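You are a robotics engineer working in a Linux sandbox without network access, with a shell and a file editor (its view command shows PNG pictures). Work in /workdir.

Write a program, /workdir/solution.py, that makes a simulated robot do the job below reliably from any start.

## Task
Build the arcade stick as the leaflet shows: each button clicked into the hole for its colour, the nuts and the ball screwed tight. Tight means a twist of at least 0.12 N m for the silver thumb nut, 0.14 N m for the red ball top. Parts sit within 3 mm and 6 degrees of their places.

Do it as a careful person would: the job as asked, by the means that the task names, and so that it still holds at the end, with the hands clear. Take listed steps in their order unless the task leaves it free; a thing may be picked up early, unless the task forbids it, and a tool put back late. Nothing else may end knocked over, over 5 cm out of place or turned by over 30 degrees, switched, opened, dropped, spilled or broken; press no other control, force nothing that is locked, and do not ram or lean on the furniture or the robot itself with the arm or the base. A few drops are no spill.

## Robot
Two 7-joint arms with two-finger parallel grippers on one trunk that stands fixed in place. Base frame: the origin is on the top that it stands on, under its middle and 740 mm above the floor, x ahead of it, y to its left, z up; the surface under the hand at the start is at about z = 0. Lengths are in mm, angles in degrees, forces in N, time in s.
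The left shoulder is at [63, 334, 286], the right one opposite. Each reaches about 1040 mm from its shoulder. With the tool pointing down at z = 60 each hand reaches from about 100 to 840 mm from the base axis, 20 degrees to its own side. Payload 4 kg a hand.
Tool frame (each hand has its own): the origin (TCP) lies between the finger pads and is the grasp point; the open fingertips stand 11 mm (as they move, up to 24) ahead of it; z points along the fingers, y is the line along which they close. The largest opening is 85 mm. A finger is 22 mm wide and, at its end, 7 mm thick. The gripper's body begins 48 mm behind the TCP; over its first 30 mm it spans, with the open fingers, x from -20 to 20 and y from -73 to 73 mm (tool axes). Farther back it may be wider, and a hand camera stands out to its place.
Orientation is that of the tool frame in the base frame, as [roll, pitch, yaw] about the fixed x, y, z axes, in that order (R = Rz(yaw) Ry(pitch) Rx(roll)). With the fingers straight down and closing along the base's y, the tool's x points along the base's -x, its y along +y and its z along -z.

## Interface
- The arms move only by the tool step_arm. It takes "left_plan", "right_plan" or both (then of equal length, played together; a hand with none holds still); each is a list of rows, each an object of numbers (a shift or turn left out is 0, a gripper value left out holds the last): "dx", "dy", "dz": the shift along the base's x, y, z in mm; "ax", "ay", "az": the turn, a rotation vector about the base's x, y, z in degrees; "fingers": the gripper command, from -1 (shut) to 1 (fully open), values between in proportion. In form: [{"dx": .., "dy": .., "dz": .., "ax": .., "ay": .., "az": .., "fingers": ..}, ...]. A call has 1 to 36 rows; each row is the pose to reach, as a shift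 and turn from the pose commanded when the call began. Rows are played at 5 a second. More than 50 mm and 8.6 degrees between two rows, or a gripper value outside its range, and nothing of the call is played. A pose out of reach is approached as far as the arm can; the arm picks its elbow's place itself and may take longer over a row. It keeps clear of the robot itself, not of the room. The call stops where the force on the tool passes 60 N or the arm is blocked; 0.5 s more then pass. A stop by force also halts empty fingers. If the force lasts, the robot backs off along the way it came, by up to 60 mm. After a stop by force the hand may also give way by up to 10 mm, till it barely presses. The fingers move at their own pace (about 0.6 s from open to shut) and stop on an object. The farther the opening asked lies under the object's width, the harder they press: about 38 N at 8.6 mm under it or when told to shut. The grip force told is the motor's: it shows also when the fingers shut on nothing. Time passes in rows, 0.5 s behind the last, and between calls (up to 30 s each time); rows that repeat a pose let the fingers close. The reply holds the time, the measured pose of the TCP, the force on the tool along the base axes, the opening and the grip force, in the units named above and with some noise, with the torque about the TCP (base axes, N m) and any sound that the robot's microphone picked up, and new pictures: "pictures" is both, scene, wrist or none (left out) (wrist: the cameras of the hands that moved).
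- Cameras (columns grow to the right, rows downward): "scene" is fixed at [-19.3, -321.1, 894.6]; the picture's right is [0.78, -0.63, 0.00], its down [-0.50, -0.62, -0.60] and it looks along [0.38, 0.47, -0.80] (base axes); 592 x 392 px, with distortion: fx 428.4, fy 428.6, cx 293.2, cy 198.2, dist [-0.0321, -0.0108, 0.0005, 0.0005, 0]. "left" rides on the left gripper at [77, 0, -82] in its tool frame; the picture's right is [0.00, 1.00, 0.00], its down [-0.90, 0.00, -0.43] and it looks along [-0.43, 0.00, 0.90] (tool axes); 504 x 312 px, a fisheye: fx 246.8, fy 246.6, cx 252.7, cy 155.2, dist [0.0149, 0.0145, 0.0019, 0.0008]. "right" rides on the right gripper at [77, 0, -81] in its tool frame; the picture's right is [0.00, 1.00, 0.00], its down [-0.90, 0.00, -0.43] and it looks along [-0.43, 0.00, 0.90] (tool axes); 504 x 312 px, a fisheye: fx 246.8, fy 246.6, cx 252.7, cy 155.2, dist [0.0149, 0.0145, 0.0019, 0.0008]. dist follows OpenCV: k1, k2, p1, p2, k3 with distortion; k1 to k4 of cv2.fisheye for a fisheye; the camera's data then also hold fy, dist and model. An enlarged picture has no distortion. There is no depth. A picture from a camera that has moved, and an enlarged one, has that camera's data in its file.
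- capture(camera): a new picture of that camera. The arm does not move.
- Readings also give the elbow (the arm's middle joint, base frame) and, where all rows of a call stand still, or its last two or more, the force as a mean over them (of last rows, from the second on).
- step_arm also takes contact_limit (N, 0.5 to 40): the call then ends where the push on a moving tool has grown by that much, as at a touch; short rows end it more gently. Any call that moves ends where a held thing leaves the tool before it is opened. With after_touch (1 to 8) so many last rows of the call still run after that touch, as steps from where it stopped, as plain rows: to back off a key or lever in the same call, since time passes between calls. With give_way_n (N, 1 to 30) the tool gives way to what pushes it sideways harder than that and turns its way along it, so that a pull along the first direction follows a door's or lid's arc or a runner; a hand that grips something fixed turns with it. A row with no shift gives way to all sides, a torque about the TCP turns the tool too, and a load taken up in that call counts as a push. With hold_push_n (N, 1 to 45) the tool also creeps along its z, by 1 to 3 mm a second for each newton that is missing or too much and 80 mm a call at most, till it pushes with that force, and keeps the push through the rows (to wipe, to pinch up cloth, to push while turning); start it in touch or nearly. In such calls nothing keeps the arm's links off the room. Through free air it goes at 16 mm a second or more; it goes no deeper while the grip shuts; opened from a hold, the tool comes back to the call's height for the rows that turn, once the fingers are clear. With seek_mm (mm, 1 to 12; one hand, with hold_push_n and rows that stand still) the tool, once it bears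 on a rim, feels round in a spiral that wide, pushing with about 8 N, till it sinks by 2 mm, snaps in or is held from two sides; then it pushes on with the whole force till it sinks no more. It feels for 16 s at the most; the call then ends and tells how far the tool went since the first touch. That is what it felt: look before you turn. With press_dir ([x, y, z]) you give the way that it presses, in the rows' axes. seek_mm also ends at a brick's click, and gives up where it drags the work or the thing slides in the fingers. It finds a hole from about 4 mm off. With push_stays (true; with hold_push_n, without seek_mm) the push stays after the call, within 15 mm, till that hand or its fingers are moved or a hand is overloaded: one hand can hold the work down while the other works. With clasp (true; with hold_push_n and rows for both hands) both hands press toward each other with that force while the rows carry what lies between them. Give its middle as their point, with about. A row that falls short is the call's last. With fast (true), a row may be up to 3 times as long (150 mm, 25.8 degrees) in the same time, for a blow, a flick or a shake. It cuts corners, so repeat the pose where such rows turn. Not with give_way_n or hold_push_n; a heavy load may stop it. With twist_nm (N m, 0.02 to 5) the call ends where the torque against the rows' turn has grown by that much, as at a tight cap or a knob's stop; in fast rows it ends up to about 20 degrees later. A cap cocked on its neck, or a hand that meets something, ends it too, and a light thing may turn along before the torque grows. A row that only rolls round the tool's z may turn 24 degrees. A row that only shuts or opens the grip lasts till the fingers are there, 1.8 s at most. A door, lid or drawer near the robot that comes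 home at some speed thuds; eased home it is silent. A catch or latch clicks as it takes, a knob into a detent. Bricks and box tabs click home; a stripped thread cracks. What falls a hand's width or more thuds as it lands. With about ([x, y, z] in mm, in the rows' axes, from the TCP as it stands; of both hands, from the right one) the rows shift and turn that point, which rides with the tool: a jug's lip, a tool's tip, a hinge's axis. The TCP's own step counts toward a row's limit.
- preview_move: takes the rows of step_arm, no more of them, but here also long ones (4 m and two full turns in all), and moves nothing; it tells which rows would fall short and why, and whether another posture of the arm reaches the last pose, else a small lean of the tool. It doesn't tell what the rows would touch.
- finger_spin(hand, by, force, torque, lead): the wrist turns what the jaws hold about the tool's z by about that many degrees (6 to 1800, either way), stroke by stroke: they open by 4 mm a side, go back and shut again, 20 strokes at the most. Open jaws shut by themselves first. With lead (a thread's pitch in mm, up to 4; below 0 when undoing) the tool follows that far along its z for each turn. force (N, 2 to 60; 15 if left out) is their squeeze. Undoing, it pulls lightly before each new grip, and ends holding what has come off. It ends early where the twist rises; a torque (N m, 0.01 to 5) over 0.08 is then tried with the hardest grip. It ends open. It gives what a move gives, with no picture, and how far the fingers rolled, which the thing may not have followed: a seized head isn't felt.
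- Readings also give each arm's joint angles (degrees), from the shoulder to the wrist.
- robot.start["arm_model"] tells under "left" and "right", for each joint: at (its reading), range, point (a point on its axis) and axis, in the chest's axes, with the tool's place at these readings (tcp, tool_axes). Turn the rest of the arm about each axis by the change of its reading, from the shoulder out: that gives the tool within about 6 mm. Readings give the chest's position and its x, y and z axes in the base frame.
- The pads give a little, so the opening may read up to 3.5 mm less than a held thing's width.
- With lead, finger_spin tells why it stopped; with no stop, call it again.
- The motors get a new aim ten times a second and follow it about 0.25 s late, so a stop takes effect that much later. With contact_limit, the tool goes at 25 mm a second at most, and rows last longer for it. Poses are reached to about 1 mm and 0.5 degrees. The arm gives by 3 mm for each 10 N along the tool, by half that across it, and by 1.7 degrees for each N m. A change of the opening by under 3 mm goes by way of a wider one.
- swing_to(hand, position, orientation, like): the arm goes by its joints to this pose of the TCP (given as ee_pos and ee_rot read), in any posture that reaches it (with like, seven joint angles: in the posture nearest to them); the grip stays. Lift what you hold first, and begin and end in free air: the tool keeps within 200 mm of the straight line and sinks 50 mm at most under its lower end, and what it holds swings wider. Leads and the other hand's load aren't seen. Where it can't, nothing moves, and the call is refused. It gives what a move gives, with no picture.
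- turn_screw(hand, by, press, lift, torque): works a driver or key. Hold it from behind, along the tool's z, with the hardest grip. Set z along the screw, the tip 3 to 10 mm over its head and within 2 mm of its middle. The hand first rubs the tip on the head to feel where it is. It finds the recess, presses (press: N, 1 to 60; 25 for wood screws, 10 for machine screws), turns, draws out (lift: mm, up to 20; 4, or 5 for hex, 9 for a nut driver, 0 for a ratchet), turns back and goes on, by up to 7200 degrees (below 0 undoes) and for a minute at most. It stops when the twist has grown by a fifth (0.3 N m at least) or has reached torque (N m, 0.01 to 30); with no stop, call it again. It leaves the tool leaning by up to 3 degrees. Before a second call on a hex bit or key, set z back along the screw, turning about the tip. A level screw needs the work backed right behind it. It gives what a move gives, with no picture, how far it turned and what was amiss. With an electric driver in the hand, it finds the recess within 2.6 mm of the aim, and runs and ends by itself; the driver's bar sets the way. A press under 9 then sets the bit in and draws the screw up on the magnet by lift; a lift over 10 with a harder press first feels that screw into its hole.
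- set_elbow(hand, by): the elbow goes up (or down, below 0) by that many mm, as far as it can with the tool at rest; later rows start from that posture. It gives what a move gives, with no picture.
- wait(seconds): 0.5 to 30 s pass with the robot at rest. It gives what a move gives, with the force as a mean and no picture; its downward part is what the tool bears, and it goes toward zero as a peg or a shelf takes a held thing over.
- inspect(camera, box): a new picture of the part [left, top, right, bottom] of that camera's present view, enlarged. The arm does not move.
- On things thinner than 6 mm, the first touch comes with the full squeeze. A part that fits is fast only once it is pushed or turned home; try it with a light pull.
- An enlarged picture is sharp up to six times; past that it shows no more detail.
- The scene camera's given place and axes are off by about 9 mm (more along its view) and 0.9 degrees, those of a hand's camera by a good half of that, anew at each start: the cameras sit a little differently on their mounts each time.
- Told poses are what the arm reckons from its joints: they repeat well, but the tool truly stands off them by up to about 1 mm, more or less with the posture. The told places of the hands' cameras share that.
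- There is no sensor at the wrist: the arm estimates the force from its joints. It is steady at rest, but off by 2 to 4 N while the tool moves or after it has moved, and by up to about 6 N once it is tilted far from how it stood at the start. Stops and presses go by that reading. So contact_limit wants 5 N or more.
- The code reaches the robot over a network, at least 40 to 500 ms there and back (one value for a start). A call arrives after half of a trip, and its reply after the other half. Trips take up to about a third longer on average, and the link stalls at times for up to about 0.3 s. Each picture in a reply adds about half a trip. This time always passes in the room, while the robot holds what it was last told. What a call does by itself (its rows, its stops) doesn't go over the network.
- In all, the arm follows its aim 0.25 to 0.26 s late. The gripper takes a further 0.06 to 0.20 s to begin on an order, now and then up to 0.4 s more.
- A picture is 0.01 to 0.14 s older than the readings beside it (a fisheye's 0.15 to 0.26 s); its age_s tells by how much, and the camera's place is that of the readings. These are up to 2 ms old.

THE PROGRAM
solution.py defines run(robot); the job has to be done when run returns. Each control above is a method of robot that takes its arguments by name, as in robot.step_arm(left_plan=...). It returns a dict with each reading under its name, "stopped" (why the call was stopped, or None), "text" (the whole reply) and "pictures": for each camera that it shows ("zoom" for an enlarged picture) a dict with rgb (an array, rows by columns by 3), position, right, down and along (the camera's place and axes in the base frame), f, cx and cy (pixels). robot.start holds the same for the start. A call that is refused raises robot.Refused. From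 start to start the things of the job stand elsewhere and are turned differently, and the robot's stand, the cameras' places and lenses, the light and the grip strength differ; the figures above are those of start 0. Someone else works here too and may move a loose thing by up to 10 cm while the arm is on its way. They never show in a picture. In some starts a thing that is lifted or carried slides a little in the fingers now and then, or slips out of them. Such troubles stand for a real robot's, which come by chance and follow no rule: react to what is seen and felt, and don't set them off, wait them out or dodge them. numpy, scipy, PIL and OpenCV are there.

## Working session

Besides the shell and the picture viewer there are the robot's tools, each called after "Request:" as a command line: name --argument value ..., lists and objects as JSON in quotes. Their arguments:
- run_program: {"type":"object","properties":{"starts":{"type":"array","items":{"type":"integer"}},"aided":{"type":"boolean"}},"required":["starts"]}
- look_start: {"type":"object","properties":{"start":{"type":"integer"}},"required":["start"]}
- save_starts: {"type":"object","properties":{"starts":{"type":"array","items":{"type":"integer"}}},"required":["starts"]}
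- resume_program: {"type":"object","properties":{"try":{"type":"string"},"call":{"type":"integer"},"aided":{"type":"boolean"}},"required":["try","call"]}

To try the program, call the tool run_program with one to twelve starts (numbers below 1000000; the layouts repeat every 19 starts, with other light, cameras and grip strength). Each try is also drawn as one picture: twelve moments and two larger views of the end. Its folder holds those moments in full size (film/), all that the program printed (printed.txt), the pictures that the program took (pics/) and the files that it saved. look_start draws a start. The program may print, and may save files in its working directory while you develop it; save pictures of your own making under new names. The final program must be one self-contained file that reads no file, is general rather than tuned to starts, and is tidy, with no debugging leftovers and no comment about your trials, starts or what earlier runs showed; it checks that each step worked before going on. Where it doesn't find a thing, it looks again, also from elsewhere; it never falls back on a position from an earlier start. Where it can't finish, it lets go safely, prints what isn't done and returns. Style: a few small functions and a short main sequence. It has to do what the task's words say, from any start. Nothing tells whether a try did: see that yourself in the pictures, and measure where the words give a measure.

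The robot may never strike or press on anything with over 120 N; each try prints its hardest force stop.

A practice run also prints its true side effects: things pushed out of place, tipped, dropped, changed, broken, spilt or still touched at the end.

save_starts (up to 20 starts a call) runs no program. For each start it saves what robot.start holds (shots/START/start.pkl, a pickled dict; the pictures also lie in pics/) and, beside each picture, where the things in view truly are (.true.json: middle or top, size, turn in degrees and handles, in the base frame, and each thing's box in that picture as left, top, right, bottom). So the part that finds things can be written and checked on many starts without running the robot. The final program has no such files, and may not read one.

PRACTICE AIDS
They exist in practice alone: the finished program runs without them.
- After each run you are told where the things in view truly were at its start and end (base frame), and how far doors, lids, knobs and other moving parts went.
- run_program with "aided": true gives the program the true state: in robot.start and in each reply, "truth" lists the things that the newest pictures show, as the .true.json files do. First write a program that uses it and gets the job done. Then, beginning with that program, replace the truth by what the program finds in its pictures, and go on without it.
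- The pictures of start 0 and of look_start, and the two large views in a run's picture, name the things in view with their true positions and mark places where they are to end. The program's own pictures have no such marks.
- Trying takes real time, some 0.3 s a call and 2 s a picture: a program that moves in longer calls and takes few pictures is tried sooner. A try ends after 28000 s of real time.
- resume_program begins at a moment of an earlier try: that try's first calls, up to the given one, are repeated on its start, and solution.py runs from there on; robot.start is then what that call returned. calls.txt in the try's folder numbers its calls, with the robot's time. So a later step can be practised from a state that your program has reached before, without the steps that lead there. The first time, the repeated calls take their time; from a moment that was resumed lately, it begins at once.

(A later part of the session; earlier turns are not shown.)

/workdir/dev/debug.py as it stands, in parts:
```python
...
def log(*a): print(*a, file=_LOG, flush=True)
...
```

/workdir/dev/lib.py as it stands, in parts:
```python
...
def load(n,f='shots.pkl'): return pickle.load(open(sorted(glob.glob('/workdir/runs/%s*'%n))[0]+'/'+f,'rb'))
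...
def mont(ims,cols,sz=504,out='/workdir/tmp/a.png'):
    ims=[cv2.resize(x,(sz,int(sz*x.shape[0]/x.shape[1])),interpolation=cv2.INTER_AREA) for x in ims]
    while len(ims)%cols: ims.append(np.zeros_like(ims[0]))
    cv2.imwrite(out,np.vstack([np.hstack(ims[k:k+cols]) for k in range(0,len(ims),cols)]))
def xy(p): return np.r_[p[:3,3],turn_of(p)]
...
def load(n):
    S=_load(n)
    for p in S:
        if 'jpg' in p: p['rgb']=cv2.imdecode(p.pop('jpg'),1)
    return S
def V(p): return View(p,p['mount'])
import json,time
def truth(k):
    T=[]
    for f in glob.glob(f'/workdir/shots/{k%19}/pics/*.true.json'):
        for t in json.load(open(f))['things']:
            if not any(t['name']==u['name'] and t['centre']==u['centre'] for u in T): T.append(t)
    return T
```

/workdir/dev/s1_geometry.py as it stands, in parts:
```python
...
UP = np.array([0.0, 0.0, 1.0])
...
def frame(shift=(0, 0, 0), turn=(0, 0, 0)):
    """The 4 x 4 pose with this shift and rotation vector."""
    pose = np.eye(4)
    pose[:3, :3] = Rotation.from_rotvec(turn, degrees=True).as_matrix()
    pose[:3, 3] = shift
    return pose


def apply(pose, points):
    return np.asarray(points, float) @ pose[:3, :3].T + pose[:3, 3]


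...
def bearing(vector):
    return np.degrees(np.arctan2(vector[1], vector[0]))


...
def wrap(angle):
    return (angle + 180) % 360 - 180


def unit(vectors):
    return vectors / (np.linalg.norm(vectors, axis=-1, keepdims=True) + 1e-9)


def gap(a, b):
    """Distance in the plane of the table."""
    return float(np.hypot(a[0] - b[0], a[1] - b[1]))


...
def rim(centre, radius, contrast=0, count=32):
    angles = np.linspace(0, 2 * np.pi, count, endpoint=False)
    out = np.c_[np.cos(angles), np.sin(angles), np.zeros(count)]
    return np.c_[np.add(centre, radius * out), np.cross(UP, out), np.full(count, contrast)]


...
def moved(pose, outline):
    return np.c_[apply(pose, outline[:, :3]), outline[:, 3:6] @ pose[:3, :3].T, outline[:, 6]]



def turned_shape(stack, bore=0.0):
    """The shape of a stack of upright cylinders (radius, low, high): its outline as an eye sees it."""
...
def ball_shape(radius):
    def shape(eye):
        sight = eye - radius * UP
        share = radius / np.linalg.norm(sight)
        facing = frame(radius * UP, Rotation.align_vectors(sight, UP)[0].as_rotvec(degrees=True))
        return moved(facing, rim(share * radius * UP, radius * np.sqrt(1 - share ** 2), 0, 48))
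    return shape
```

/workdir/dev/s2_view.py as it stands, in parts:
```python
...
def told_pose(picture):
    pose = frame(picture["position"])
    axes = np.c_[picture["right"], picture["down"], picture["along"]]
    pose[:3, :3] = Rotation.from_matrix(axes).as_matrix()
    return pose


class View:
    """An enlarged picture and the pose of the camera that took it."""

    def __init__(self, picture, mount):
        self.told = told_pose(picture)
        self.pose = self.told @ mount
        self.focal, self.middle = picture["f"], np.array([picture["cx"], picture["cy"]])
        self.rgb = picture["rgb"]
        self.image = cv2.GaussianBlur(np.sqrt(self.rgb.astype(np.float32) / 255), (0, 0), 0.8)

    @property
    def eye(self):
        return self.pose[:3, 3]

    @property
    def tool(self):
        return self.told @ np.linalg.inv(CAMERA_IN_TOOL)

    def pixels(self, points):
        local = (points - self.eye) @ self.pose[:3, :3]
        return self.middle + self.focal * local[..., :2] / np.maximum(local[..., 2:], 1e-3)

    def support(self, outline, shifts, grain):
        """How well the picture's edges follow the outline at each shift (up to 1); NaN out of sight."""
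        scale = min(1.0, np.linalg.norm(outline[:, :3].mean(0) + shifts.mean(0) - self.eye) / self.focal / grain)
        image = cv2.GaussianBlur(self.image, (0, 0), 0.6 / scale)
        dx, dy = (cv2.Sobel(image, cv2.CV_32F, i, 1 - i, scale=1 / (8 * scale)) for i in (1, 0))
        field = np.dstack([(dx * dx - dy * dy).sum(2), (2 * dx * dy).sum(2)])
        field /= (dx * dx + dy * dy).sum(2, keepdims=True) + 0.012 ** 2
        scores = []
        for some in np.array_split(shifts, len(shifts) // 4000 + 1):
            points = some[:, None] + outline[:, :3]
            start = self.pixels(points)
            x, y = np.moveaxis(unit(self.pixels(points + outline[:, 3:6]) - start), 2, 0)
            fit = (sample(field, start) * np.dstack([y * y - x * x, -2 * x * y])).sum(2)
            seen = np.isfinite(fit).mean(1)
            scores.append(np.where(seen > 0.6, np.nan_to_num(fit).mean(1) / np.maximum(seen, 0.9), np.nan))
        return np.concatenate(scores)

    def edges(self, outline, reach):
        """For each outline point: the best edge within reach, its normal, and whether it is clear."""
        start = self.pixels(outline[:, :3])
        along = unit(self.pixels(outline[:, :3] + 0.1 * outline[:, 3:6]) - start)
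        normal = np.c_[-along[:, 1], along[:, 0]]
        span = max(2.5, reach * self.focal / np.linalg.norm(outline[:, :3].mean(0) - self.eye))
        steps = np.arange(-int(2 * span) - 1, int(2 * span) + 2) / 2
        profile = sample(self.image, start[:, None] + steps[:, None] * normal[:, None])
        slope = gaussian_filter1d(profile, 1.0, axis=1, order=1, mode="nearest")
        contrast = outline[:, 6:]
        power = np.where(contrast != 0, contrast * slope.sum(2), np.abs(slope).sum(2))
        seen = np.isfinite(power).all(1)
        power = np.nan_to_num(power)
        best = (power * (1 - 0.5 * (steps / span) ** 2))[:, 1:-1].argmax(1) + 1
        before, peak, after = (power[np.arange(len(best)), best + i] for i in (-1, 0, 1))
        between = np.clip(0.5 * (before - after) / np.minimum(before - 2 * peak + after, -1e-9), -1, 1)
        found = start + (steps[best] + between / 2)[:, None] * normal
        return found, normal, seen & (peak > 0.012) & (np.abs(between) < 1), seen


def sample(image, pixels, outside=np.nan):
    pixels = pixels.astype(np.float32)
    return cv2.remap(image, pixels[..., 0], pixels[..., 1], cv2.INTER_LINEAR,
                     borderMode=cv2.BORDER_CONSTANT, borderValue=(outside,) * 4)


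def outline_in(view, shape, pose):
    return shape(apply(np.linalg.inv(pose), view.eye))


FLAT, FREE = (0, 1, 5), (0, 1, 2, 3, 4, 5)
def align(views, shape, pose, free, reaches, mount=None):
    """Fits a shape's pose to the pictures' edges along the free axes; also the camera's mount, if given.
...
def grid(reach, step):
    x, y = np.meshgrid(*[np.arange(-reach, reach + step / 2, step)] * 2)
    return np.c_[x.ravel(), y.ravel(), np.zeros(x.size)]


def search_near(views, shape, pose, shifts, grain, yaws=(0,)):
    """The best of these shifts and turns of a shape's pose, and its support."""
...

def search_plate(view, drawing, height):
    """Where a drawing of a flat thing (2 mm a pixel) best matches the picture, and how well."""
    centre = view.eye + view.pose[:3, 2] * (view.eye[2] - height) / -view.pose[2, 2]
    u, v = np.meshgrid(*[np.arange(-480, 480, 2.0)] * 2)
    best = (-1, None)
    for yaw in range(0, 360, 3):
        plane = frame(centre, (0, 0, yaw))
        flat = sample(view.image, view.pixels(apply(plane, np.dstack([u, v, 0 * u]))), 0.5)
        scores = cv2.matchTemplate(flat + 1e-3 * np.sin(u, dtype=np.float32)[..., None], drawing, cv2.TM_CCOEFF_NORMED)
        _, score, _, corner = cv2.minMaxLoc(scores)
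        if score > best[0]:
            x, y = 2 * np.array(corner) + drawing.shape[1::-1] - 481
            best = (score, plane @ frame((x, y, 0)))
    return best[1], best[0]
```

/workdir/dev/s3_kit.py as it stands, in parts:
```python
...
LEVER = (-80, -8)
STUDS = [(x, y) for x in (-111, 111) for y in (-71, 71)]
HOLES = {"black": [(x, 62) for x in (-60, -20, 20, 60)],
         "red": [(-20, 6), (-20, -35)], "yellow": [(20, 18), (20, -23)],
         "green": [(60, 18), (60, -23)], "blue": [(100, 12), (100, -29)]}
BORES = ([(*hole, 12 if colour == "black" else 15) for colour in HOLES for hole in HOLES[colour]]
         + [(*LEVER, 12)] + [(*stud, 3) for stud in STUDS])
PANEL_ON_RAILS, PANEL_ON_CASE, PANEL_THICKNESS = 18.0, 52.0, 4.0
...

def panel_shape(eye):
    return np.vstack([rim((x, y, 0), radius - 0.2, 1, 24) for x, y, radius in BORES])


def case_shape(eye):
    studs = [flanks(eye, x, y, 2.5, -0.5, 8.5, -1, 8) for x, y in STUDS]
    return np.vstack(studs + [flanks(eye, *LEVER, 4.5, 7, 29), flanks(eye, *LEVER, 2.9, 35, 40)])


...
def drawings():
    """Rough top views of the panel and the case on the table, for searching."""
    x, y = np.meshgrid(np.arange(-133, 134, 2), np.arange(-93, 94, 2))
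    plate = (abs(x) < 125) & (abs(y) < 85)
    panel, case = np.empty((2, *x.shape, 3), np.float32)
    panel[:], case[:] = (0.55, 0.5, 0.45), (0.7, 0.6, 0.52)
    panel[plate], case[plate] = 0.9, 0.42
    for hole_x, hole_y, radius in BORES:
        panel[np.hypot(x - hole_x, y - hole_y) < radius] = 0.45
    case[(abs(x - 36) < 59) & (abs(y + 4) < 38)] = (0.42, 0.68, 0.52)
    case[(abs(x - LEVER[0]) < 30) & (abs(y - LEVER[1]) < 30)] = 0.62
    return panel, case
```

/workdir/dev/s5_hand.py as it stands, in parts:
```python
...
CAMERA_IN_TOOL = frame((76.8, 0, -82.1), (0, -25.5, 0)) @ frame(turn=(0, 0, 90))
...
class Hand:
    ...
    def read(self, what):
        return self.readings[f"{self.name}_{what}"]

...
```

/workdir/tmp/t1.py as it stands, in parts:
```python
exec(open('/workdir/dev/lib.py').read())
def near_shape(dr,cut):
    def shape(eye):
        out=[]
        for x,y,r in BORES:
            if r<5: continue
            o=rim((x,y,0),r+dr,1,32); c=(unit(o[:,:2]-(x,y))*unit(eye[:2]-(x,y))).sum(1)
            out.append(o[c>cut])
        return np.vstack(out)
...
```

View /workdir/tmp/a.png

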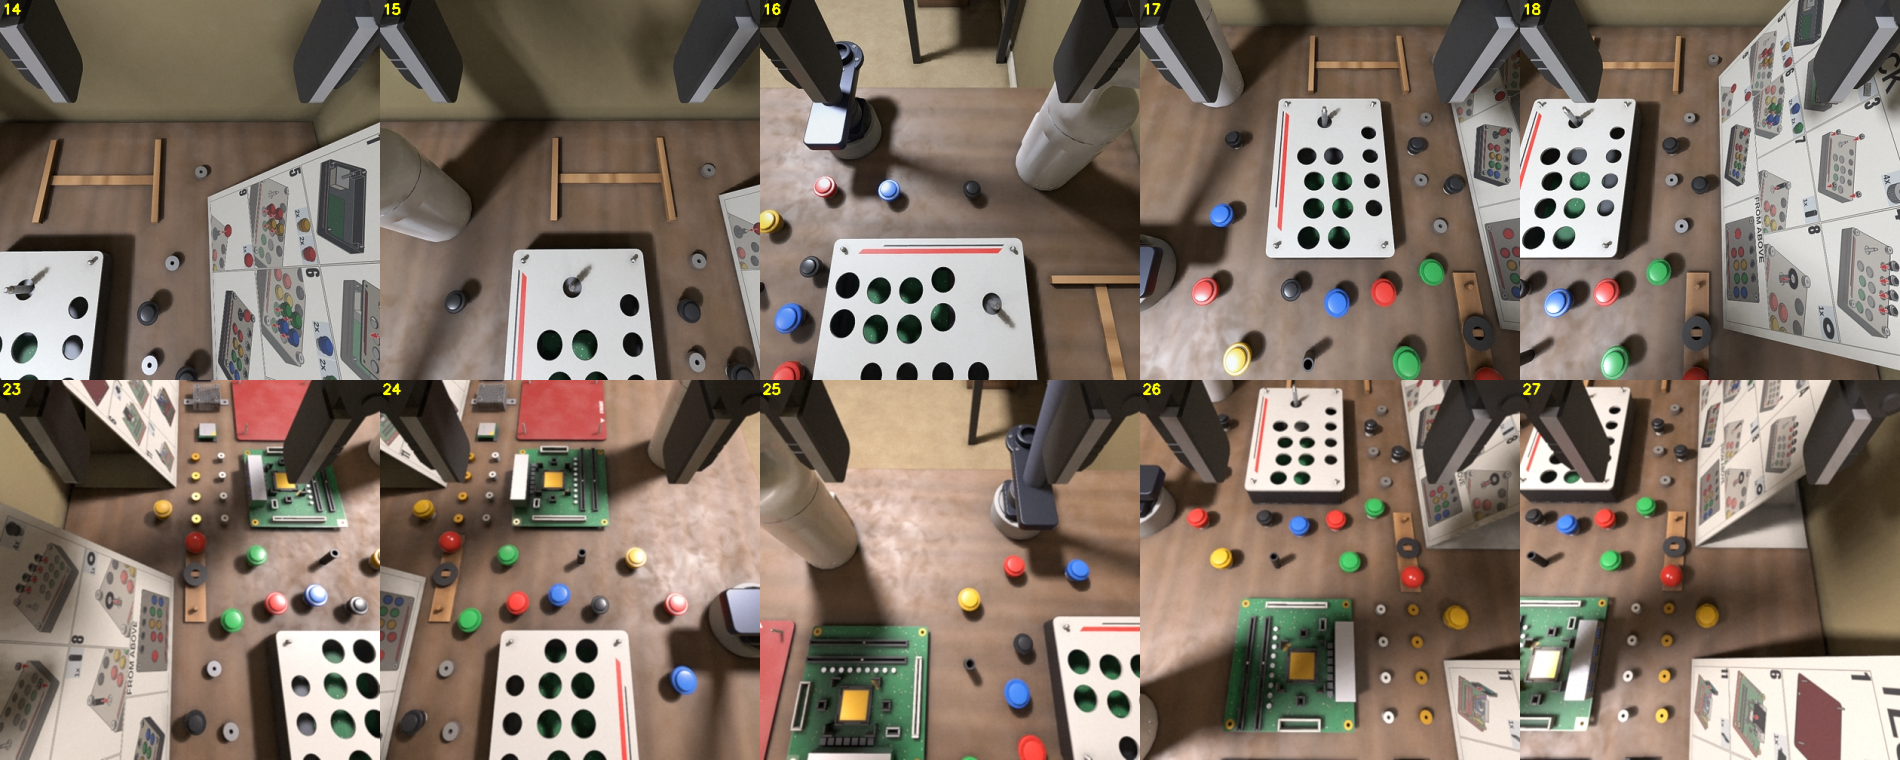

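```bash
cd /workdir; mkdir -p dev/old; cp dev/s*_*.py dev/old/; 
python3 - <<'E'
import re
s=open('dev/s2_view.py').read()
# view class: cached edge field, white balance
a=s.index('class View:'); b=s.index('    def edges(')
s=s[:a]+'''class View:
    """An enlarged picture, the pose of the camera that took it and the colour it gives to white."""

    def __init__(self, picture, mount, white):
        self.told = told_pose(picture)
        self.pose, self.white = self.told @ mount, white
        self.focal, self.middle = picture["f"], np.array([picture["cx"], picture["cy"]])
        self.image = cv2.GaussianBlur(np.sqrt(picture["rgb"].astype(np.float32) / 255), (0, 0), 0.8)
        self.fields = {}

    @property
    def eye(self):
        return self.pose[:3, 3]

    def pixels(self, points):
        local = (points - self.eye) @ self.pose[:3, :3]
        return self.middle + self.focal * local[..., :2] / np.maximum(local[..., 2:], 1e-3)

    def colours(self, points):
        """The colours seen at rows of points, white being 1; NaN out of sight."""
        return sample(self.image, self.pixels(points)) / self.white

    def support(self, outline, shifts, grain):
        """How well the picture's edges follow the outline at each shift (up to 1); NaN out of sight."""
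        distance = np.linalg.norm(outline[:, :3].mean(0) + shifts.mean(0) - self.eye)
        blur = max(1, round(grain * self.focal / distance))
        if blur not in self.fields:
            self.fields[blur] = edge_field(self.image, blur)
        points = shifts[:, None] + outline[:, :3]
        start = self.pixels(points)
        x, y = np.moveaxis(unit(self.pixels(points + outline[:, 3:6]) - start), 2, 0)
        fit = (sample(self.fields[blur], start) * np.dstack([y * y - x * x, -2 * x * y])).sum(2)
        seen = np.isfinite(fit).mean(1)
        return np.where(seen > 0.6, np.nan_to_num(fit).mean(1) / np.maximum(seen, 0.9), np.nan)

'''+s[b:]
s=s.replace('''def outline_in(''','''def edge_field(image, blur):
    """At each pixel the edge's normal, at twice its angle: of length 1 where the edge is clear."""
    image = cv2.GaussianBlur(image, (0, 0), 0.6 * blur)
    dx, dy = (cv2.Sobel(image, cv2.CV_32F, i, 1 - i, scale=blur / 8) for i in (1, 0))
    field = np.dstack([(dx * dx - dy * dy).sum(2), (2 * dx * dy).sum(2)])
    return field / ((dx * dx + dy * dy).sum(2, keepdims=True) + 0.012 ** 2)


def outline_in(''')
a=s.index('def search_plate(')
s=s[:a]+'''def search_plate(view, drawing, height):
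    """Where the drawing of a flat thing (4 mm a pixel) best matches the picture, and how well."""
    def features(image):
        greenness = image[..., 1] - (image[..., 0] + image[..., 2]) / 2
        return cv2.GaussianBlur(np.dstack([image.mean(2), 4 * greenness]).astype(np.float32), (0, 0), 0.8)

    centre = view.eye + view.pose[:3, 2] * (view.eye[2] - height) / -view.pose[2, 2]
    u, v = np.meshgrid(*[np.arange(-480, 480, 4.0)] * 2)
    picture, pattern, best = features(view.image), features(drawing), (None, -1.0)
    for yaw in range(0, 360, 4):
        plane = frame(centre, (0, 0, yaw))
        flat = sample(picture, view.pixels(apply(plane, np.dstack([u, v, 0 * u]))))
        flat = np.where(np.isnan(flat), picture.mean((0, 1)) + 0.01 * np.sin(u, dtype=np.float32)[..., None], flat)
        _, score, _, corner = cv2.minMaxLoc(cv2.matchTemplate(flat, pattern, cv2.TM_CCOEFF_NORMED))
        if score > best[1]:
            x, y = 4 * np.array(corner) + 2 * np.array(drawing.shape[1::-1]) - 482
            best = (plane @ frame((x, y, 0)), score)
    return best


def fit_mount(views, shape, pose):
    """Finds how the camera sits on its mount from several views of one flat thing. Returns as align."""
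    points = shape(1000 * UP)[:, :3]
    seen = []
    for view in views:
        rough = search_near([view], shape, pose, grid(24, 2), 2, range(-6, 7, 2))[0]
        seen.append(view.pixels(apply(align([view], shape, rough, (0, 1, 2, 5), (2, 1))[0], points)))

    def update(change):
        return pose @ frame((*change[6:8], 0), change[8] * UP), frame(change[:3], change[3:6])

    def misses(change):
        new_pose, mount = update(change)
        for view in views:
            view.pose = view.told @ mount
        return np.concatenate([(view.pixels(apply(new_pose, points)) - pixels).ravel()
                               for view, pixels in zip(views, seen)] + [0.3 * change[:6]])

    pose, mount = update(least_squares(misses, np.zeros(9)).x)
    return align(views, shape, pose, FLAT, (3, 2, 1, 1), mount)
'''
s=s.replace('''def sample(image, pixels, outside=np.nan):''','''def sample(image, pixels):''').replace('borderValue=(outside,) * 4','borderValue=(np.nan,) * 4')
open('dev/s2_view.py','w').write(s)

s=open('dev/s3_kit.py').read()
a=s.index('def panel_shape'); b=s.index('def case_shape')
s=s[:a]+'''def panel_shape(eye, bores=BORES):
    """The rims of the holes on the eye's side, where their walls do not show."""
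    rims = [rim((x, y, 0), radius - 0.1, 1) for x, y, radius in bores]
    return np.vstack([ring[np.cross(ring[:, 3:6], UP)[:, :2] @ unit(eye[:2] - bore[:2]) > -0.1]
                      for ring, bore in zip(rims, bores)])


'''+s[b:]
s=s.replace("+ [(*LEVER, 12)] + [(*stud, 3) for stud in STUDS])","+ [(*LEVER, 12)])")
s=s.replace("np.arange(-133, 134, 2), np.arange(-93, 94, 2)","np.arange(-132, 133, 4), np.arange(-92, 93, 4)")
open('dev/s3_kit.py','w').write(s)

s=open('dev/lib.py').read()
s=s.replace("def V(p): return View(p,p['mount'])","def V(p,m=None,w=None):\n    v=View(p,p['mount'] if m is None else m,p.get('white',np.ones(3)) if w is None else w); v.rgb=p['rgb']; return v")
open('dev/lib.py','w').write(s)
E
cat > tmp/prep.py <<'E'
exec(open('/workdir/dev/lib.py').read())
def white_of(views,panel):
    spots=apply(panel,[[(x,y,0) for x in (-40,0,40,80) for y in (-8,40)]])
    return np.nanmedian(np.vstack([v.colours(spots)[0] for v in views]),0)
OUT={}
for k in range(19,31):
    S=load('014_start%d'%k); T={t['name']:t for t in truth(k)}; t=T['button panel']; c=T['arcade stick case']
    P,C=drawings(); t0=time.time()
    res=[]
    for i in (0,1):
        v=V(S[i],np.eye(4)); p,s=search_plate(v,P,18); q,s2=search_plate(v,C,20)
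        res.append('%.2f %4.0f %4.0f | %.2f %4.0f %4.0f'%(s,gap(p[:3,3],t['centre']),wrap(bearing(p[:3,0])-t['yaw']),s2,gap(q[:3,3],c['centre']),wrap(bearing(q[:3,0])-c['yaw'])))
    vs=[V(S[i],np.eye(4)) for i in range(2,6)]
    p,ml,ql=fit_mount(vs,panel_shape,frame((t['centre'][0]+8,t['centre'][1]-9,18),(0,0,t['yaw']+2))); wl=white_of(vs,p)
    vs=[V(S[i],np.eye(4)) for i in range(19,23)]
    case,mr,qr=fit_mount(vs,panel_shape,frame((*c['centre'][:2],52),(0,0,c['yaw']))); wr=white_of(vs,case)
    print(k,' || '.join(res),'q %.2f %.2f'%(ql,qr),wl,wr,xy(case)[[0,1,5]])
    OUT[k]=dict(ml=ml,mr=mr,wl=wl,wr=wr,case=case,qr=qr)
pickle.dump(OUT,open('/workdir/tmp/prep.pkl','wb'))
E
time python3 tmp/prep.py
```

```text
19 0.83    6    0 | 0.73   82 -178 || 0.84    5    0 | 0.87   10    2 q 1.00 0.96 [0.88 0.88 0.88] [1.   0.97 0.95] [271.85 143.77 -89.83]
20 0.81    7   -1 | 0.84   63 -178 || 0.78    9   -1 | 0.88    2   -2 q 0.97 0.82 [0.88 0.88 0.88] [0.97 0.96 0.94] [321.13  93.97 -89.92]
21 0.80   11   -1 | 0.78   86 -179 || 0.85   14   -1 | 0.90   86 -179 q 0.99 0.89 [0.92 0.91 0.89] [0.89 0.88 0.86] [236.11 158.82   2.47]
22 0.83    3    0 | 0.78    2    2 || 0.82    4    0 | 0.89    3   -2 q 0.99 0.96 [0.87 0.85 0.81] [0.94 0.94 0.91] [319.43 145.73 -86.3 ]
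23 0.85    5    0 | 0.80    5    2 || 0.87    9    0 | 0.91    6    2 q 0.87 0.99 [0.9  0.9  0.89] [0.92 0.92 0.92] [323.12 142.95 -89.97]
24 0.75    2    0 | 0.84    6    1 || 0.77    4    0 | 0.91    6    1 q 0.99 1.00 [0.79 0.77 0.72] [1.   1.   0.95] [319.17 245.58 -88.82]
25 0.81    2    1 | 0.78   68 -178 || 0.83    5    1 | 0.85    0    2 q 1.00 1.00 [0.89 0.87 0.85] [0.95 0.92 0.89] [270.38  93.44 -89.58]
26 0.83    7    0 | 0.74   81 -179 || 0.87    7    0 | 0.85   80 -179 q 1.00 0.98 [0.92 0.91 0.9 ] [0.93 0.91 0.9 ] [238.18  48.27  -1.26]
27 0.83    6    0 | 0.78   10    2 || 0.83    7    0 | 0.90   13    2 q 0.99 1.00 [0.93 0.91 0.89] [0.9  0.9  0.89] [322.73 157.95 -89.6 ]
28 0.81    7   -1 | 0.72   73 -174 || 0.84    2   -1 | 0.84   12    2 q 0.99 1.00 [0.89 0.88 0.86] [0.91 0.89 0.89] [271.49  92.95 -90.14]
29 0.73    2    0 | 0.75   78  178 || 0.72    3    0 | 0.87   78  178 q 0.99 0.99 [0.73 0.74 0.72] [0.94 0.94 0.92] [232.28 225.34 -89.92]
30 0.84    6    0 | 0.79    3    2 || 0.75   10    0 | 0.90    5    2 q 0.99 0.97 [0.86 0.87 0.87] [0.91 0.91 0.91] [323.2  143.86 -89.82]
real	0m58.638s
user	1m1.221s
sys	0m0.474s
```

```bash
cd /workdir; cat >> dev/s3_kit.py <<'E'


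# A kind of part: its shape, its colour, its clearest ring (radius, height), the heights at which its
# foot may stand, and how it is gripped: the width there and the fingertips' height over its foot.
Kind = namedtuple("Kind", "name shape colour ring feet width tips")
Part = namedtuple("Part", "kind point score")


def button(colour, bore):
    stack = [(bore - 4, 0, 8), (bore - 0.3, 13, 24), (bore + 1.5, 24, 26.7), (bore - 2.5, 28, 33.2)]
    return Kind(f"{colour} button", turned_shape(stack), colour, (bore + 1.5, 26.7), (0,), 2 * bore - 5, 28.7)


BUTTONS = [button(colour, 12 if colour == "black" else 15) for colour in HOLES]
NUT = Kind("thumb nut", turned_shape([(9.8, 0, 13)], 2.75), "silver", (9.8, 13), (0,), 19.6, 2.0)
SLEEVE = Kind("sleeve", turned_shape([(7, 0, 42)], 5), "black", (6, 42), (0, 6), 14, 30.0)
DISC = Kind("dust disc", turned_shape([(19, 0, 2)], 7.5), "black", (19, 2), (14, 0), 38, -3.0)
BALL = Kind("ball top", ball_shape(17.5), "red", (18, 17.5), (0, 6), 35, 7.0)
E
cat > dev/s4_table.py <<'E'

# ---------------------------------------------------------------- the table

CELL = 1.5
CELLS = np.dstack(np.meshgrid(np.arange(-150, 780, CELL), np.arange(-420, 560, CELL), 0.0)).astype(np.float32)


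def ring_fit(view, radius, height):
    """How well a level ring fits the picture over each cell; NaN out of sight."""
    span = int(radius / CELL) + 2
    x, y = np.meshgrid(*[CELL * np.arange(-span, span + 1)] * 2)
    weight = np.exp(-((np.hypot(x, y) - radius) / CELL) ** 2)
    angle = 2 * np.arctan2(y, x)
    flat = view.colours(CELLS + height * UP)
    field = np.nan_to_num(edge_field(flat.astype(np.float32), 1))
    fit = sum(cv2.filter2D(field[..., i], -1, weight * wave(angle)) for i, wave in enumerate((np.cos, np.sin)))
    return np.where(np.isnan(flat[..., 0]), np.nan, fit / weight.sum())


def best_two(scores):
    """The mean of the two highest scores along the first axis; a missing one counts as nought."""
    return np.sort(np.nan_to_num(scores), 0)[-2:].mean(0)


def colour_at(views, kind, point):
    radius, height = kind.ring
    spots = np.vstack([rim(point + height * UP, share * radius)[:, :3] for share in (0.55, 0.75)])
    return np.nanmedian(np.vstack([view.colours(spots[None])[0] for view in views]), 0)
E
cat > tmp/t2.py <<'E'
exec(open('/workdir/dev/lib.py').read())
PREP=pickle.load(open('/workdir/tmp/prep.pkl','rb'))
def survey(k):
    S=load('014_start%d'%k); P=PREP[k]
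    return [V(S[i],P['ml'],P['wl']) for i in range(14,19)]+[V(S[i],P['mr'],P['wr']) for i in range(23,28)],P['case']
if __name__=='__main__':
  for k in map(int,sys.argv[1:]):
    views,case=survey(k); T=truth(k)
    for kind in (NUT,BUTTONS[0],BUTTONS[1],SLEEVE,DISC,BALL):
        t0=time.time()
        foot=np.mean(kind.feet) if kind is not DISC else 14
        maps=np.array([cv2.dilate(np.nan_to_num(ring_fit(v,kind.ring[0],kind.ring[1]+foot)),np.ones((3,3))) for v in views])
        m=cv2.GaussianBlur(best_two(maps),(0,0),1)
        pk=np.argwhere((m==cv2.dilate(m,np.ones((15,15))))&(m>0.25)); pk=sorted(pk,key=lambda p:-m[tuple(p)])
        print(k,kind.name,len(pk),'%.1fs'%(time.time()-t0))
        rows=[]
        for p in pk:
            pt=CELLS[tuple(p)]+foot*UP
            if (np.abs(apply(np.linalg.inv(case),pt)[:2])<(130,90)).all(): continue
            sh=grid(3,1); pose=frame(pt)
            sc=np.array([v.support(moved(pose,outline_in(v,kind.shape,pose)),sh,1.0) for v in views])
            s=best_two(np.nan_to_num(sc).max(1))
            good=[views[i] for i in np.argsort(-np.nan_to_num(sc).max(1))[:2]]
            nm=[t['name'][:12] for t in T if gap(t['centre'],pt)<8]
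            rows.append((s,'   %.2f %.2f %s %s %s'%(s,m[tuple(p)],pt[:2].round(),colour_at(good,kind,pt),nm)))
        for s,r in sorted(rows,reverse=True)[:{'thumb nut':9,'black button':8,'red button':11}.get(kind.name,4)]: print(r)
E
python3 tmp/t2.py 19 24
```

```text
19 thumb nut 433 0.8s
   0.93 0.93 [438.  66.] [0.9  0.91 0.93] ['silver thumb']
   0.87 0.90 [444. 255.] [0.82 0.82 0.82] ['silver thumb']
   0.86 0.93 [418. 138.] [0.94 0.95 0.97] ['silver thumb']
   0.82 0.87 [489. 393.] [0.75 0.74 0.74] ['silver thumb']
   0.77 0.87 [ 460. -171.] [0.63 0.53 0.33] []
   0.75 0.80 [ 460. -262.] [0.87 0.79 0.61] []
   0.72 0.74 [ 460. -308.] [0.92 0.81 0.53] []
   0.71 0.81 [ 460. -216.] [0.83 0.76 0.59] []
   0.62 0.80 [ 150. -100.] [1.06 1.07 0.93] []
19 black button 291 0.7s
   0.79 0.80 [236.  -8.] [0.44 0.41 0.38] []
   0.75 0.89 [279. -38.] [0.63 0.79 1.04] ['blue arcade ']
   0.74 0.75 [416. 195.] [0.49 0.49 0.51] []
   0.74 0.78 [102. -20.] [1.   0.94 0.95] ['red arcade b']
   0.74 0.81 [154. -93.] [1.   1.02 0.82] ['yellow arcad']
   0.73 0.86 [344. -26.] [1.02 0.62 0.6 ] ['red arcade b']
   0.72 0.75 [466. 126.] [0.49 0.48 0.5 ] []
   0.71 0.82 [363. -96.] [0.55 0.9  0.67] ['green arcade']
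19 red button 251 0.7s
   0.87 0.92 [280. -36.] [0.55 0.76 1.01] ['blue arcade ']
   0.87 0.88 [364. -99.] [0.55 0.91 0.68] ['green arcade']
   0.86 0.91 [112.  80.] [0.6  0.78 1.03] ['blue arcade ']
   0.86 0.88 [344. -24.] [1.   0.59 0.57] ['red arcade b']
   0.86 0.89 [410.   2.] [0.53 0.89 0.65] ['green arcade']
   0.84 0.91 [ 520. -184.] [0.79 0.68 0.31] ['yellow arcad']
   0.84 0.87 [159. -94.] [1.   0.99 0.74] ['yellow arcad']
   0.81 0.83 [106. -21.] [1.   0.66 0.65] ['red arcade b']
   0.79 0.75 [366. -12.] [0.51 0.44 0.38] []
   0.78 0.88 [ 462. -123.] [0.89 0.47 0.43] []
   0.75 0.75 [306. -22.] [0.46 0.41 0.38] []
19 sleeve 513 0.7s
   0.80 0.82 [248. -98.] [0.46 0.45 0.46] ['lever sleeve']
   0.60 0.74 [441.  63.] [0.9  0.9  0.92] ['silver thumb']
   0.57 0.76 [219. -24.] [0.74 0.74 0.77] []
   0.52 0.43 [268. -87.] [0.4  0.37 0.33] []
19 dust disc 248 0.7s
   0.78 0.79 [465. -70.] [0.52 0.52 0.53] ['dust disc']
   0.73 0.80 [ 465. -123.] [0.82 0.44 0.39] []
   0.69 0.83 [108.  82.] [0.56 0.75 1.01] ['blue arcade ']
   0.69 0.84 [280. -32.] [0.54 0.73 1.  ] ['blue arcade ']
19 ball top 250 0.7s
   0.93 0.90 [280. -33.] [0.55 0.76 1.03] ['blue arcade ']
   0.92 0.87 [ 522. -183.] [0.78 0.67 0.31] ['yellow arcad']
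   0.91 0.88 [110.  81.] [0.59 0.77 1.03] ['blue arcade ']
   0.89 0.84 [158. -93.] [1.   0.94 0.58] ['yellow arcad']
24 thumb nut 417 0.7s
   0.89 0.94 [516. 300.] [0.86 0.86 0.86] ['silver thumb']
   0.87 0.92 [519. 224.] [0.89 0.89 0.9 ] ['silver thumb']
   0.86 0.92 [510. 160.] [0.91 0.91 0.93] ['silver thumb']
   0.85 0.93 [524. 338.] [0.84 0.84 0.84] ['silver thumb']
   0.80 0.85 [ 512. -118.] [0.76 0.65 0.43] []
   0.76 0.84 [ 512. -164.] [0.78 0.7  0.52] []
   0.76 0.79 [ 513. -208.] [0.7  0.59 0.35] []
   0.72 0.77 [510. -72.] [0.76 0.65 0.45] []
   0.61 0.76 [518.  -4.] [1.08 0.67 0.65] []
24 black button 290 0.7s
   0.76 0.88 [290.  -6.] [0.61 0.81 1.05] ['blue arcade ']
   0.76 0.79 [114.  78.] [1.   0.9  0.92] ['red arcade b']
   0.74 0.88 [303.  56.] [1.08 1.02 0.65] ['yellow arcad']
   0.73 0.89 [364.  72.] [0.62 0.99 0.74] ['green arcade']
   0.72 0.88 [446.   9.] [1.   0.94 0.58] ['yellow arcad']
   0.72 0.88 [426.  80.] [0.62 0.89 1.23] ['blue arcade ']
   0.72 0.84 [508.  -3.] [0.99 0.57 0.54] []
   0.71 0.76 [448. 142.] [0.44 0.42 0.42] []
24 red button 234 0.7s
   0.89 0.93 [442.  10.] [1.04 0.94 0.5 ] ['yellow arcad']
   0.88 0.94 [290.  -3.] [0.56 0.76 1.02] ['blue arcade ']
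   0.87 0.94 [426.  80.] [0.55 0.77 1.06] ['blue arcade ']
   0.87 0.92 [304.  54.] [1.15 1.09 0.66] ['yellow arcad']
   0.84 0.88 [615. -34.] [1.   0.56 0.52] ['red arcade b']
   0.84 0.90 [363.  74.] [0.57 0.94 0.69] ['green arcade']
   0.82 0.84 [118.  76.] [1.   0.71 0.71] ['red arcade b']
   0.75 0.86 [510.   0.] [1.   0.57 0.53] []
   0.74 0.80 [ 48. 118.] [0.5  0.77 0.56] ['green arcade']
   0.70 0.69 [316.   6.] [0.51 0.46 0.44] []
   0.69 0.63 [138.  88.] [0.6  0.48 0.43] []
24 sleeve 536 0.7s
   0.78 0.81 [166. 202.] [0.47 0.44 0.43] ['lever sleeve']
   0.63 0.68 [256. -64.] [0.85 0.81 0.64] []
   0.63 0.67 [510. -66.] [0.89 0.77 0.53] []
   0.58 0.63 [464. -66.] [0.86 0.84 0.83] []
24 dust disc 234 0.8s
   0.83 0.85 [513.  52.] [0.59 0.59 0.6 ] ['dust disc']
   0.79 0.79 [514.   3.] [0.98 0.51 0.47] []
   0.72 0.88 [447.  12.] [1.01 0.93 0.5 ] ['yellow arcad']
   0.72 0.84 [306.  58.] [0.98 0.89 0.49] ['yellow arcad']
24 ball top 250 0.7s
   0.94 0.91 [290.  -2.] [0.57 0.76 1.03] ['blue arcade ']
   0.93 0.92 [429.  81.] [0.55 0.77 1.06] ['blue arcade ']
   0.93 0.89 [304.  56.] [1.02 0.96 0.56] ['yellow arcad']
   0.93 0.91 [446.  10.] [1.03 0.94 0.5 ] ['yellow arcad']
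```

```bash
cd /workdir; cat > tmp/t3.py <<'E'
exec(open('/workdir/tmp/t2.py').read().split("if __name__")[0])
def bare(view):
    red,green,blue=np.moveaxis(2*np.log(cv2.GaussianBlur(view.image,(0,0),0.8)/view.white+0.02),2,0)
    warm,yellow=red-green,green-blue
    m=((warm>0.07)&(0.4*warm<yellow)&(yellow<1.6*warm)).astype(np.uint8)
    return cv2.morphologyEx(m,cv2.MORPH_OPEN,np.ones((7,7),np.uint8)).astype(np.float32)
ims=[]
for k in map(int,sys.argv[1:]):
    views,case=survey(k); t0=time.time()
    C=CELLS[::2,::2]; H=np.full(C.shape[:2],350.); ms=[bare(v) for v in views]
    for z in (300,250,200,160,130,100,80,60,45,30,15,0):
        for v,m in zip(views,ms): H[sample(m,v.pixels(C+z*UP))>0.9]=z
    print(time.time()-t0)
    im=cv2.applyColorMap((np.sqrt(H/350)*255).astype(np.uint8),cv2.COLORMAP_JET)
    ims.append(np.ascontiguousarray(im[::-1]))
    if k==int(sys.argv[1]):
        mont([np.where(m[...,None]>0,v.rgb[:,:,::-1]//2+np.array([100,0,100],np.uint8),v.rgb[:,:,::-1])[::-1,::-1] for v,m in zip(views,ms)],5,330,'/workdir/tmp/b.png')
mont(ims,4,440)
E
python3 tmp/t3.py 19 20 22 23 24 25 26 27
```

```text
0.44704627990722656
0.4083552360534668
0.4327709674835205
0.43379878997802734
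0.4325225353240967
0.44733190536499023
0.4324932098388672
0.42523813247680664
```

View /workdir/tmp/a.png

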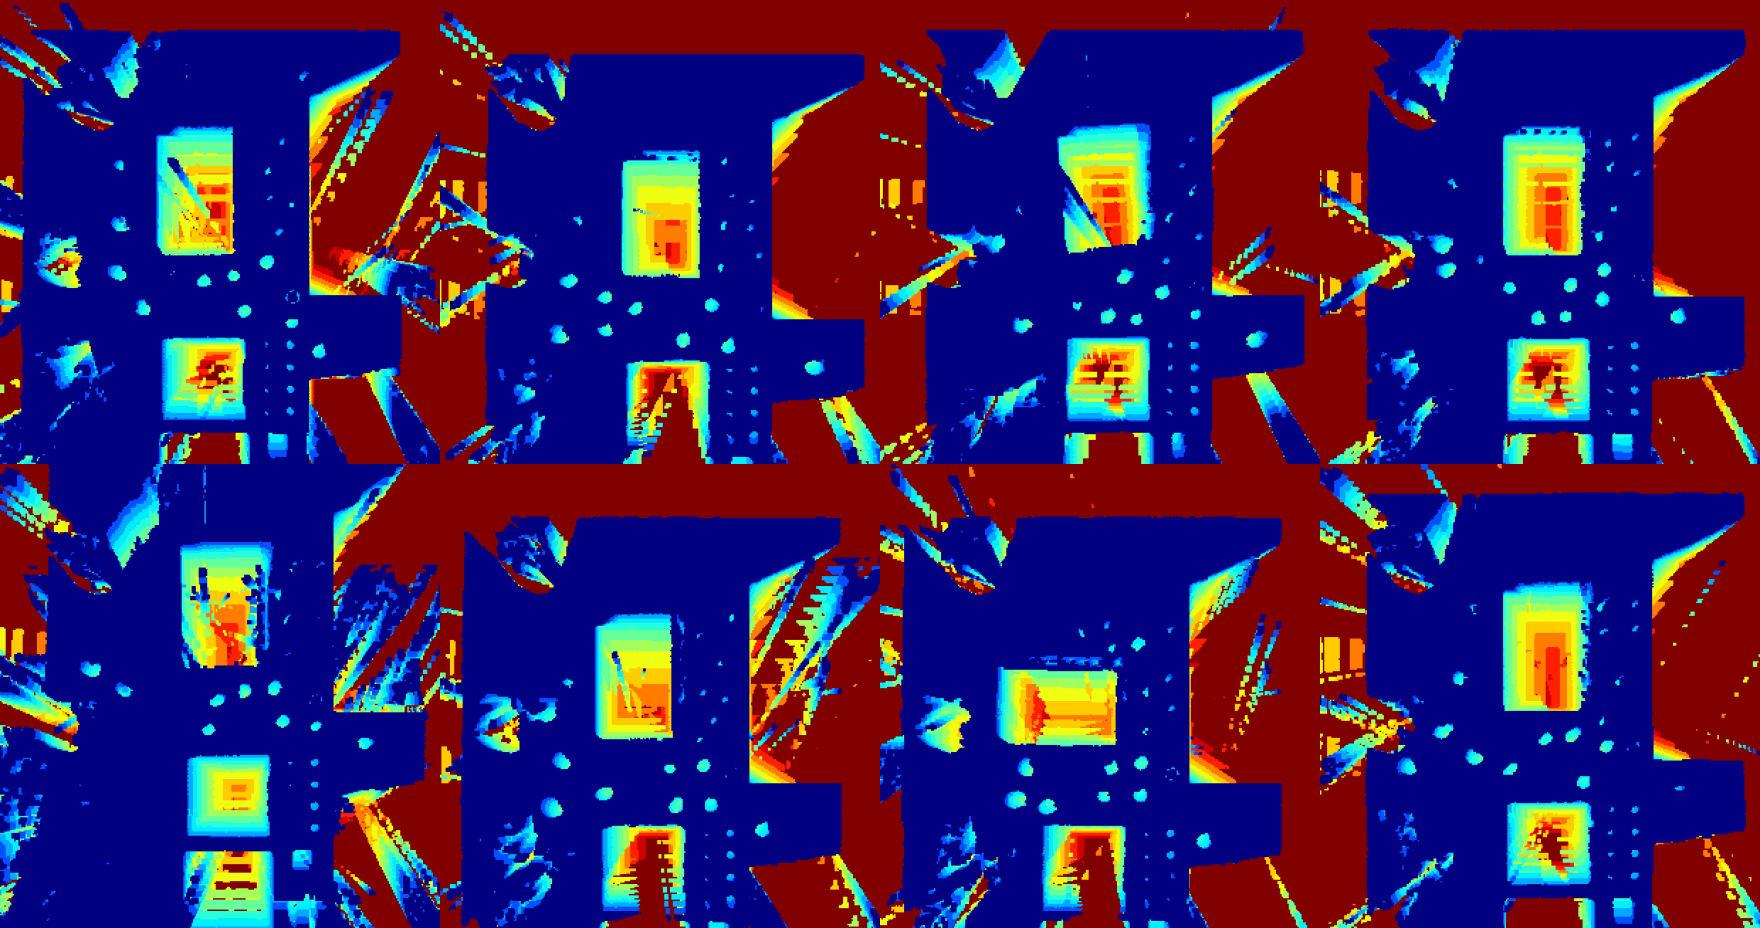

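View /workdir/tmp/b.png

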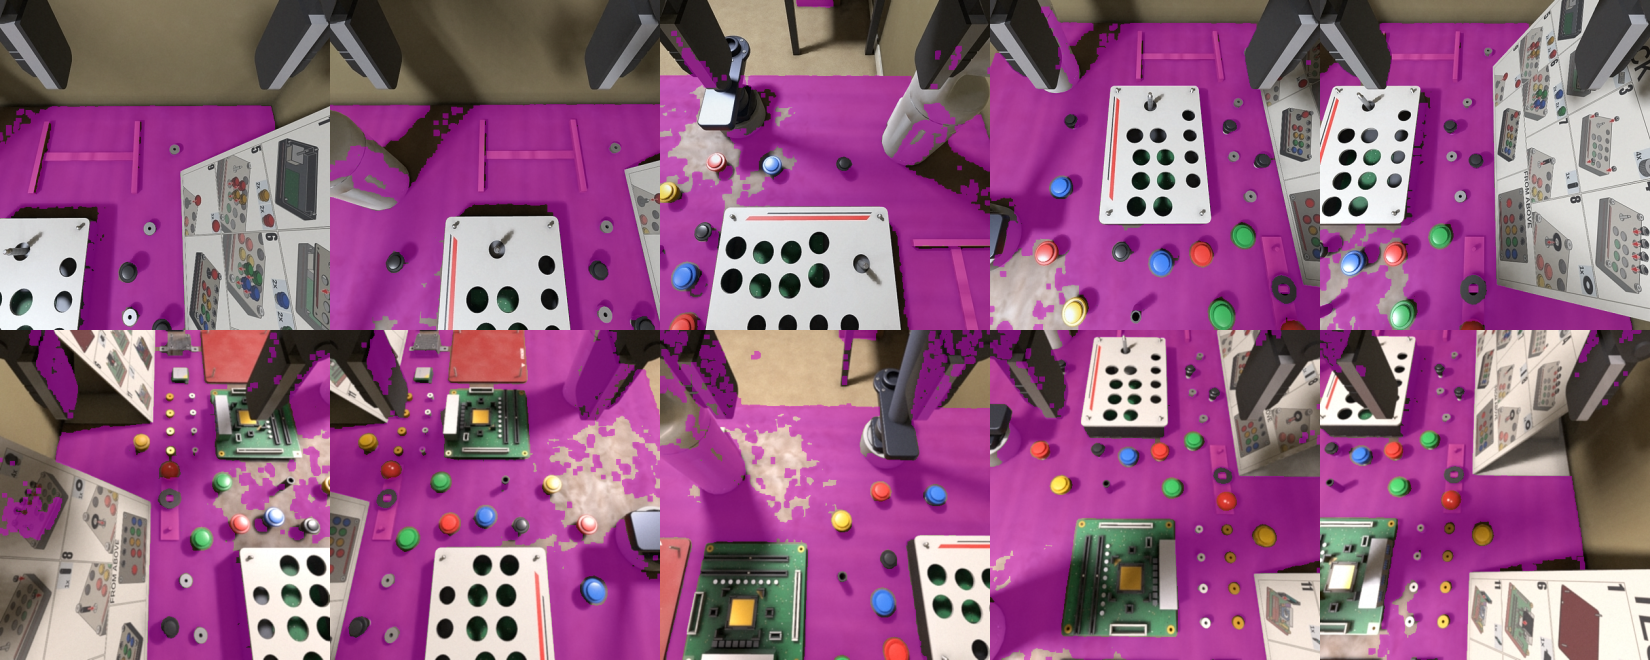

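```bash
cd /workdir; cat > tmp/t3.py <<'E'
exec(open('/workdir/tmp/t2.py').read().split("if __name__")[0])
def fingers(view):
    mask=np.zeros(view.image.shape[:2],np.uint8)
    tool=view.told@np.linalg.inv(CAMERA_IN_TOOL)
    for s in (1,-1):
        pts=np.array([(x,s*y,z) for x in (-17,17) for y,z in ((38,16),(56,16),(38,-40),(80,-40))],float)
        cv2.fillConvexPoly(mask,cv2.convexHull(view.pixels(apply(tool,pts)).astype(np.int32)),1)
    return mask>0
def bare(view):
    red,green,blue=np.moveaxis(2*np.log(cv2.GaussianBlur(view.image,(0,0),0.8)/view.white+0.02),2,0)
    warm,yellow=red-green,green-blue
    m=((warm>0.12)&(0.4*warm<yellow)&(yellow<1.6*warm)&~fingers(view)).astype(np.uint8)
    return cv2.morphologyEx(m,cv2.MORPH_OPEN,np.ones((7,7),np.uint8)).astype(np.float32)
ims=[]
for k in map(int,sys.argv[1:]):
    views,case=survey(k); t0=time.time()
    C=CELLS[::2,::2]; H=np.full(C.shape[:2],350.); ms=[bare(v) for v in views]
    for z in (300,250,200,160,130,100,80,60,45,30,15,0):
        S=np.array([sample(m,v.pixels(C+z*UP)) for v,m in zip(views,ms)])
        H[(S>0.9).sum(0)>=(2 if z<100 else 1)]=z
    H=cv2.morphologyEx(H,cv2.MORPH_CLOSE,np.ones((5,5)))
    im=cv2.applyColorMap((np.sqrt(H/350)*255).astype(np.uint8),cv2.COLORMAP_JET)
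    ims.append(np.ascontiguousarray(im[::-1]))
    if k==int(sys.argv[1]):
        mont([np.where(fingers(v)[...,None],v.rgb[:,:,::-1]//2+np.array([0,100,0],np.uint8),np.where(m[...,None]>0,v.rgb[:,:,::-1]//2+np.array([100,0,100],np.uint8),v.rgb[:,:,::-1]))[::-1,::-1] for v,m in zip(views,ms)],5,260,'/workdir/tmp/b.png')
mont(ims,5,330)
a=cv2.imread('/workdir/tmp/a.png'); b=cv2.imread('/workdir/tmp/b.png'); b=cv2.resize(b,(a.shape[1],b.shape[0]*a.shape[1]//b.shape[1])); cv2.imwrite('/workdir/tmp/a.png',np.vstack([a,b]))
E
python3 tmp/t3.py 24 19 20 22 23 25 26 27 28 30
```

```text
(no output)
```

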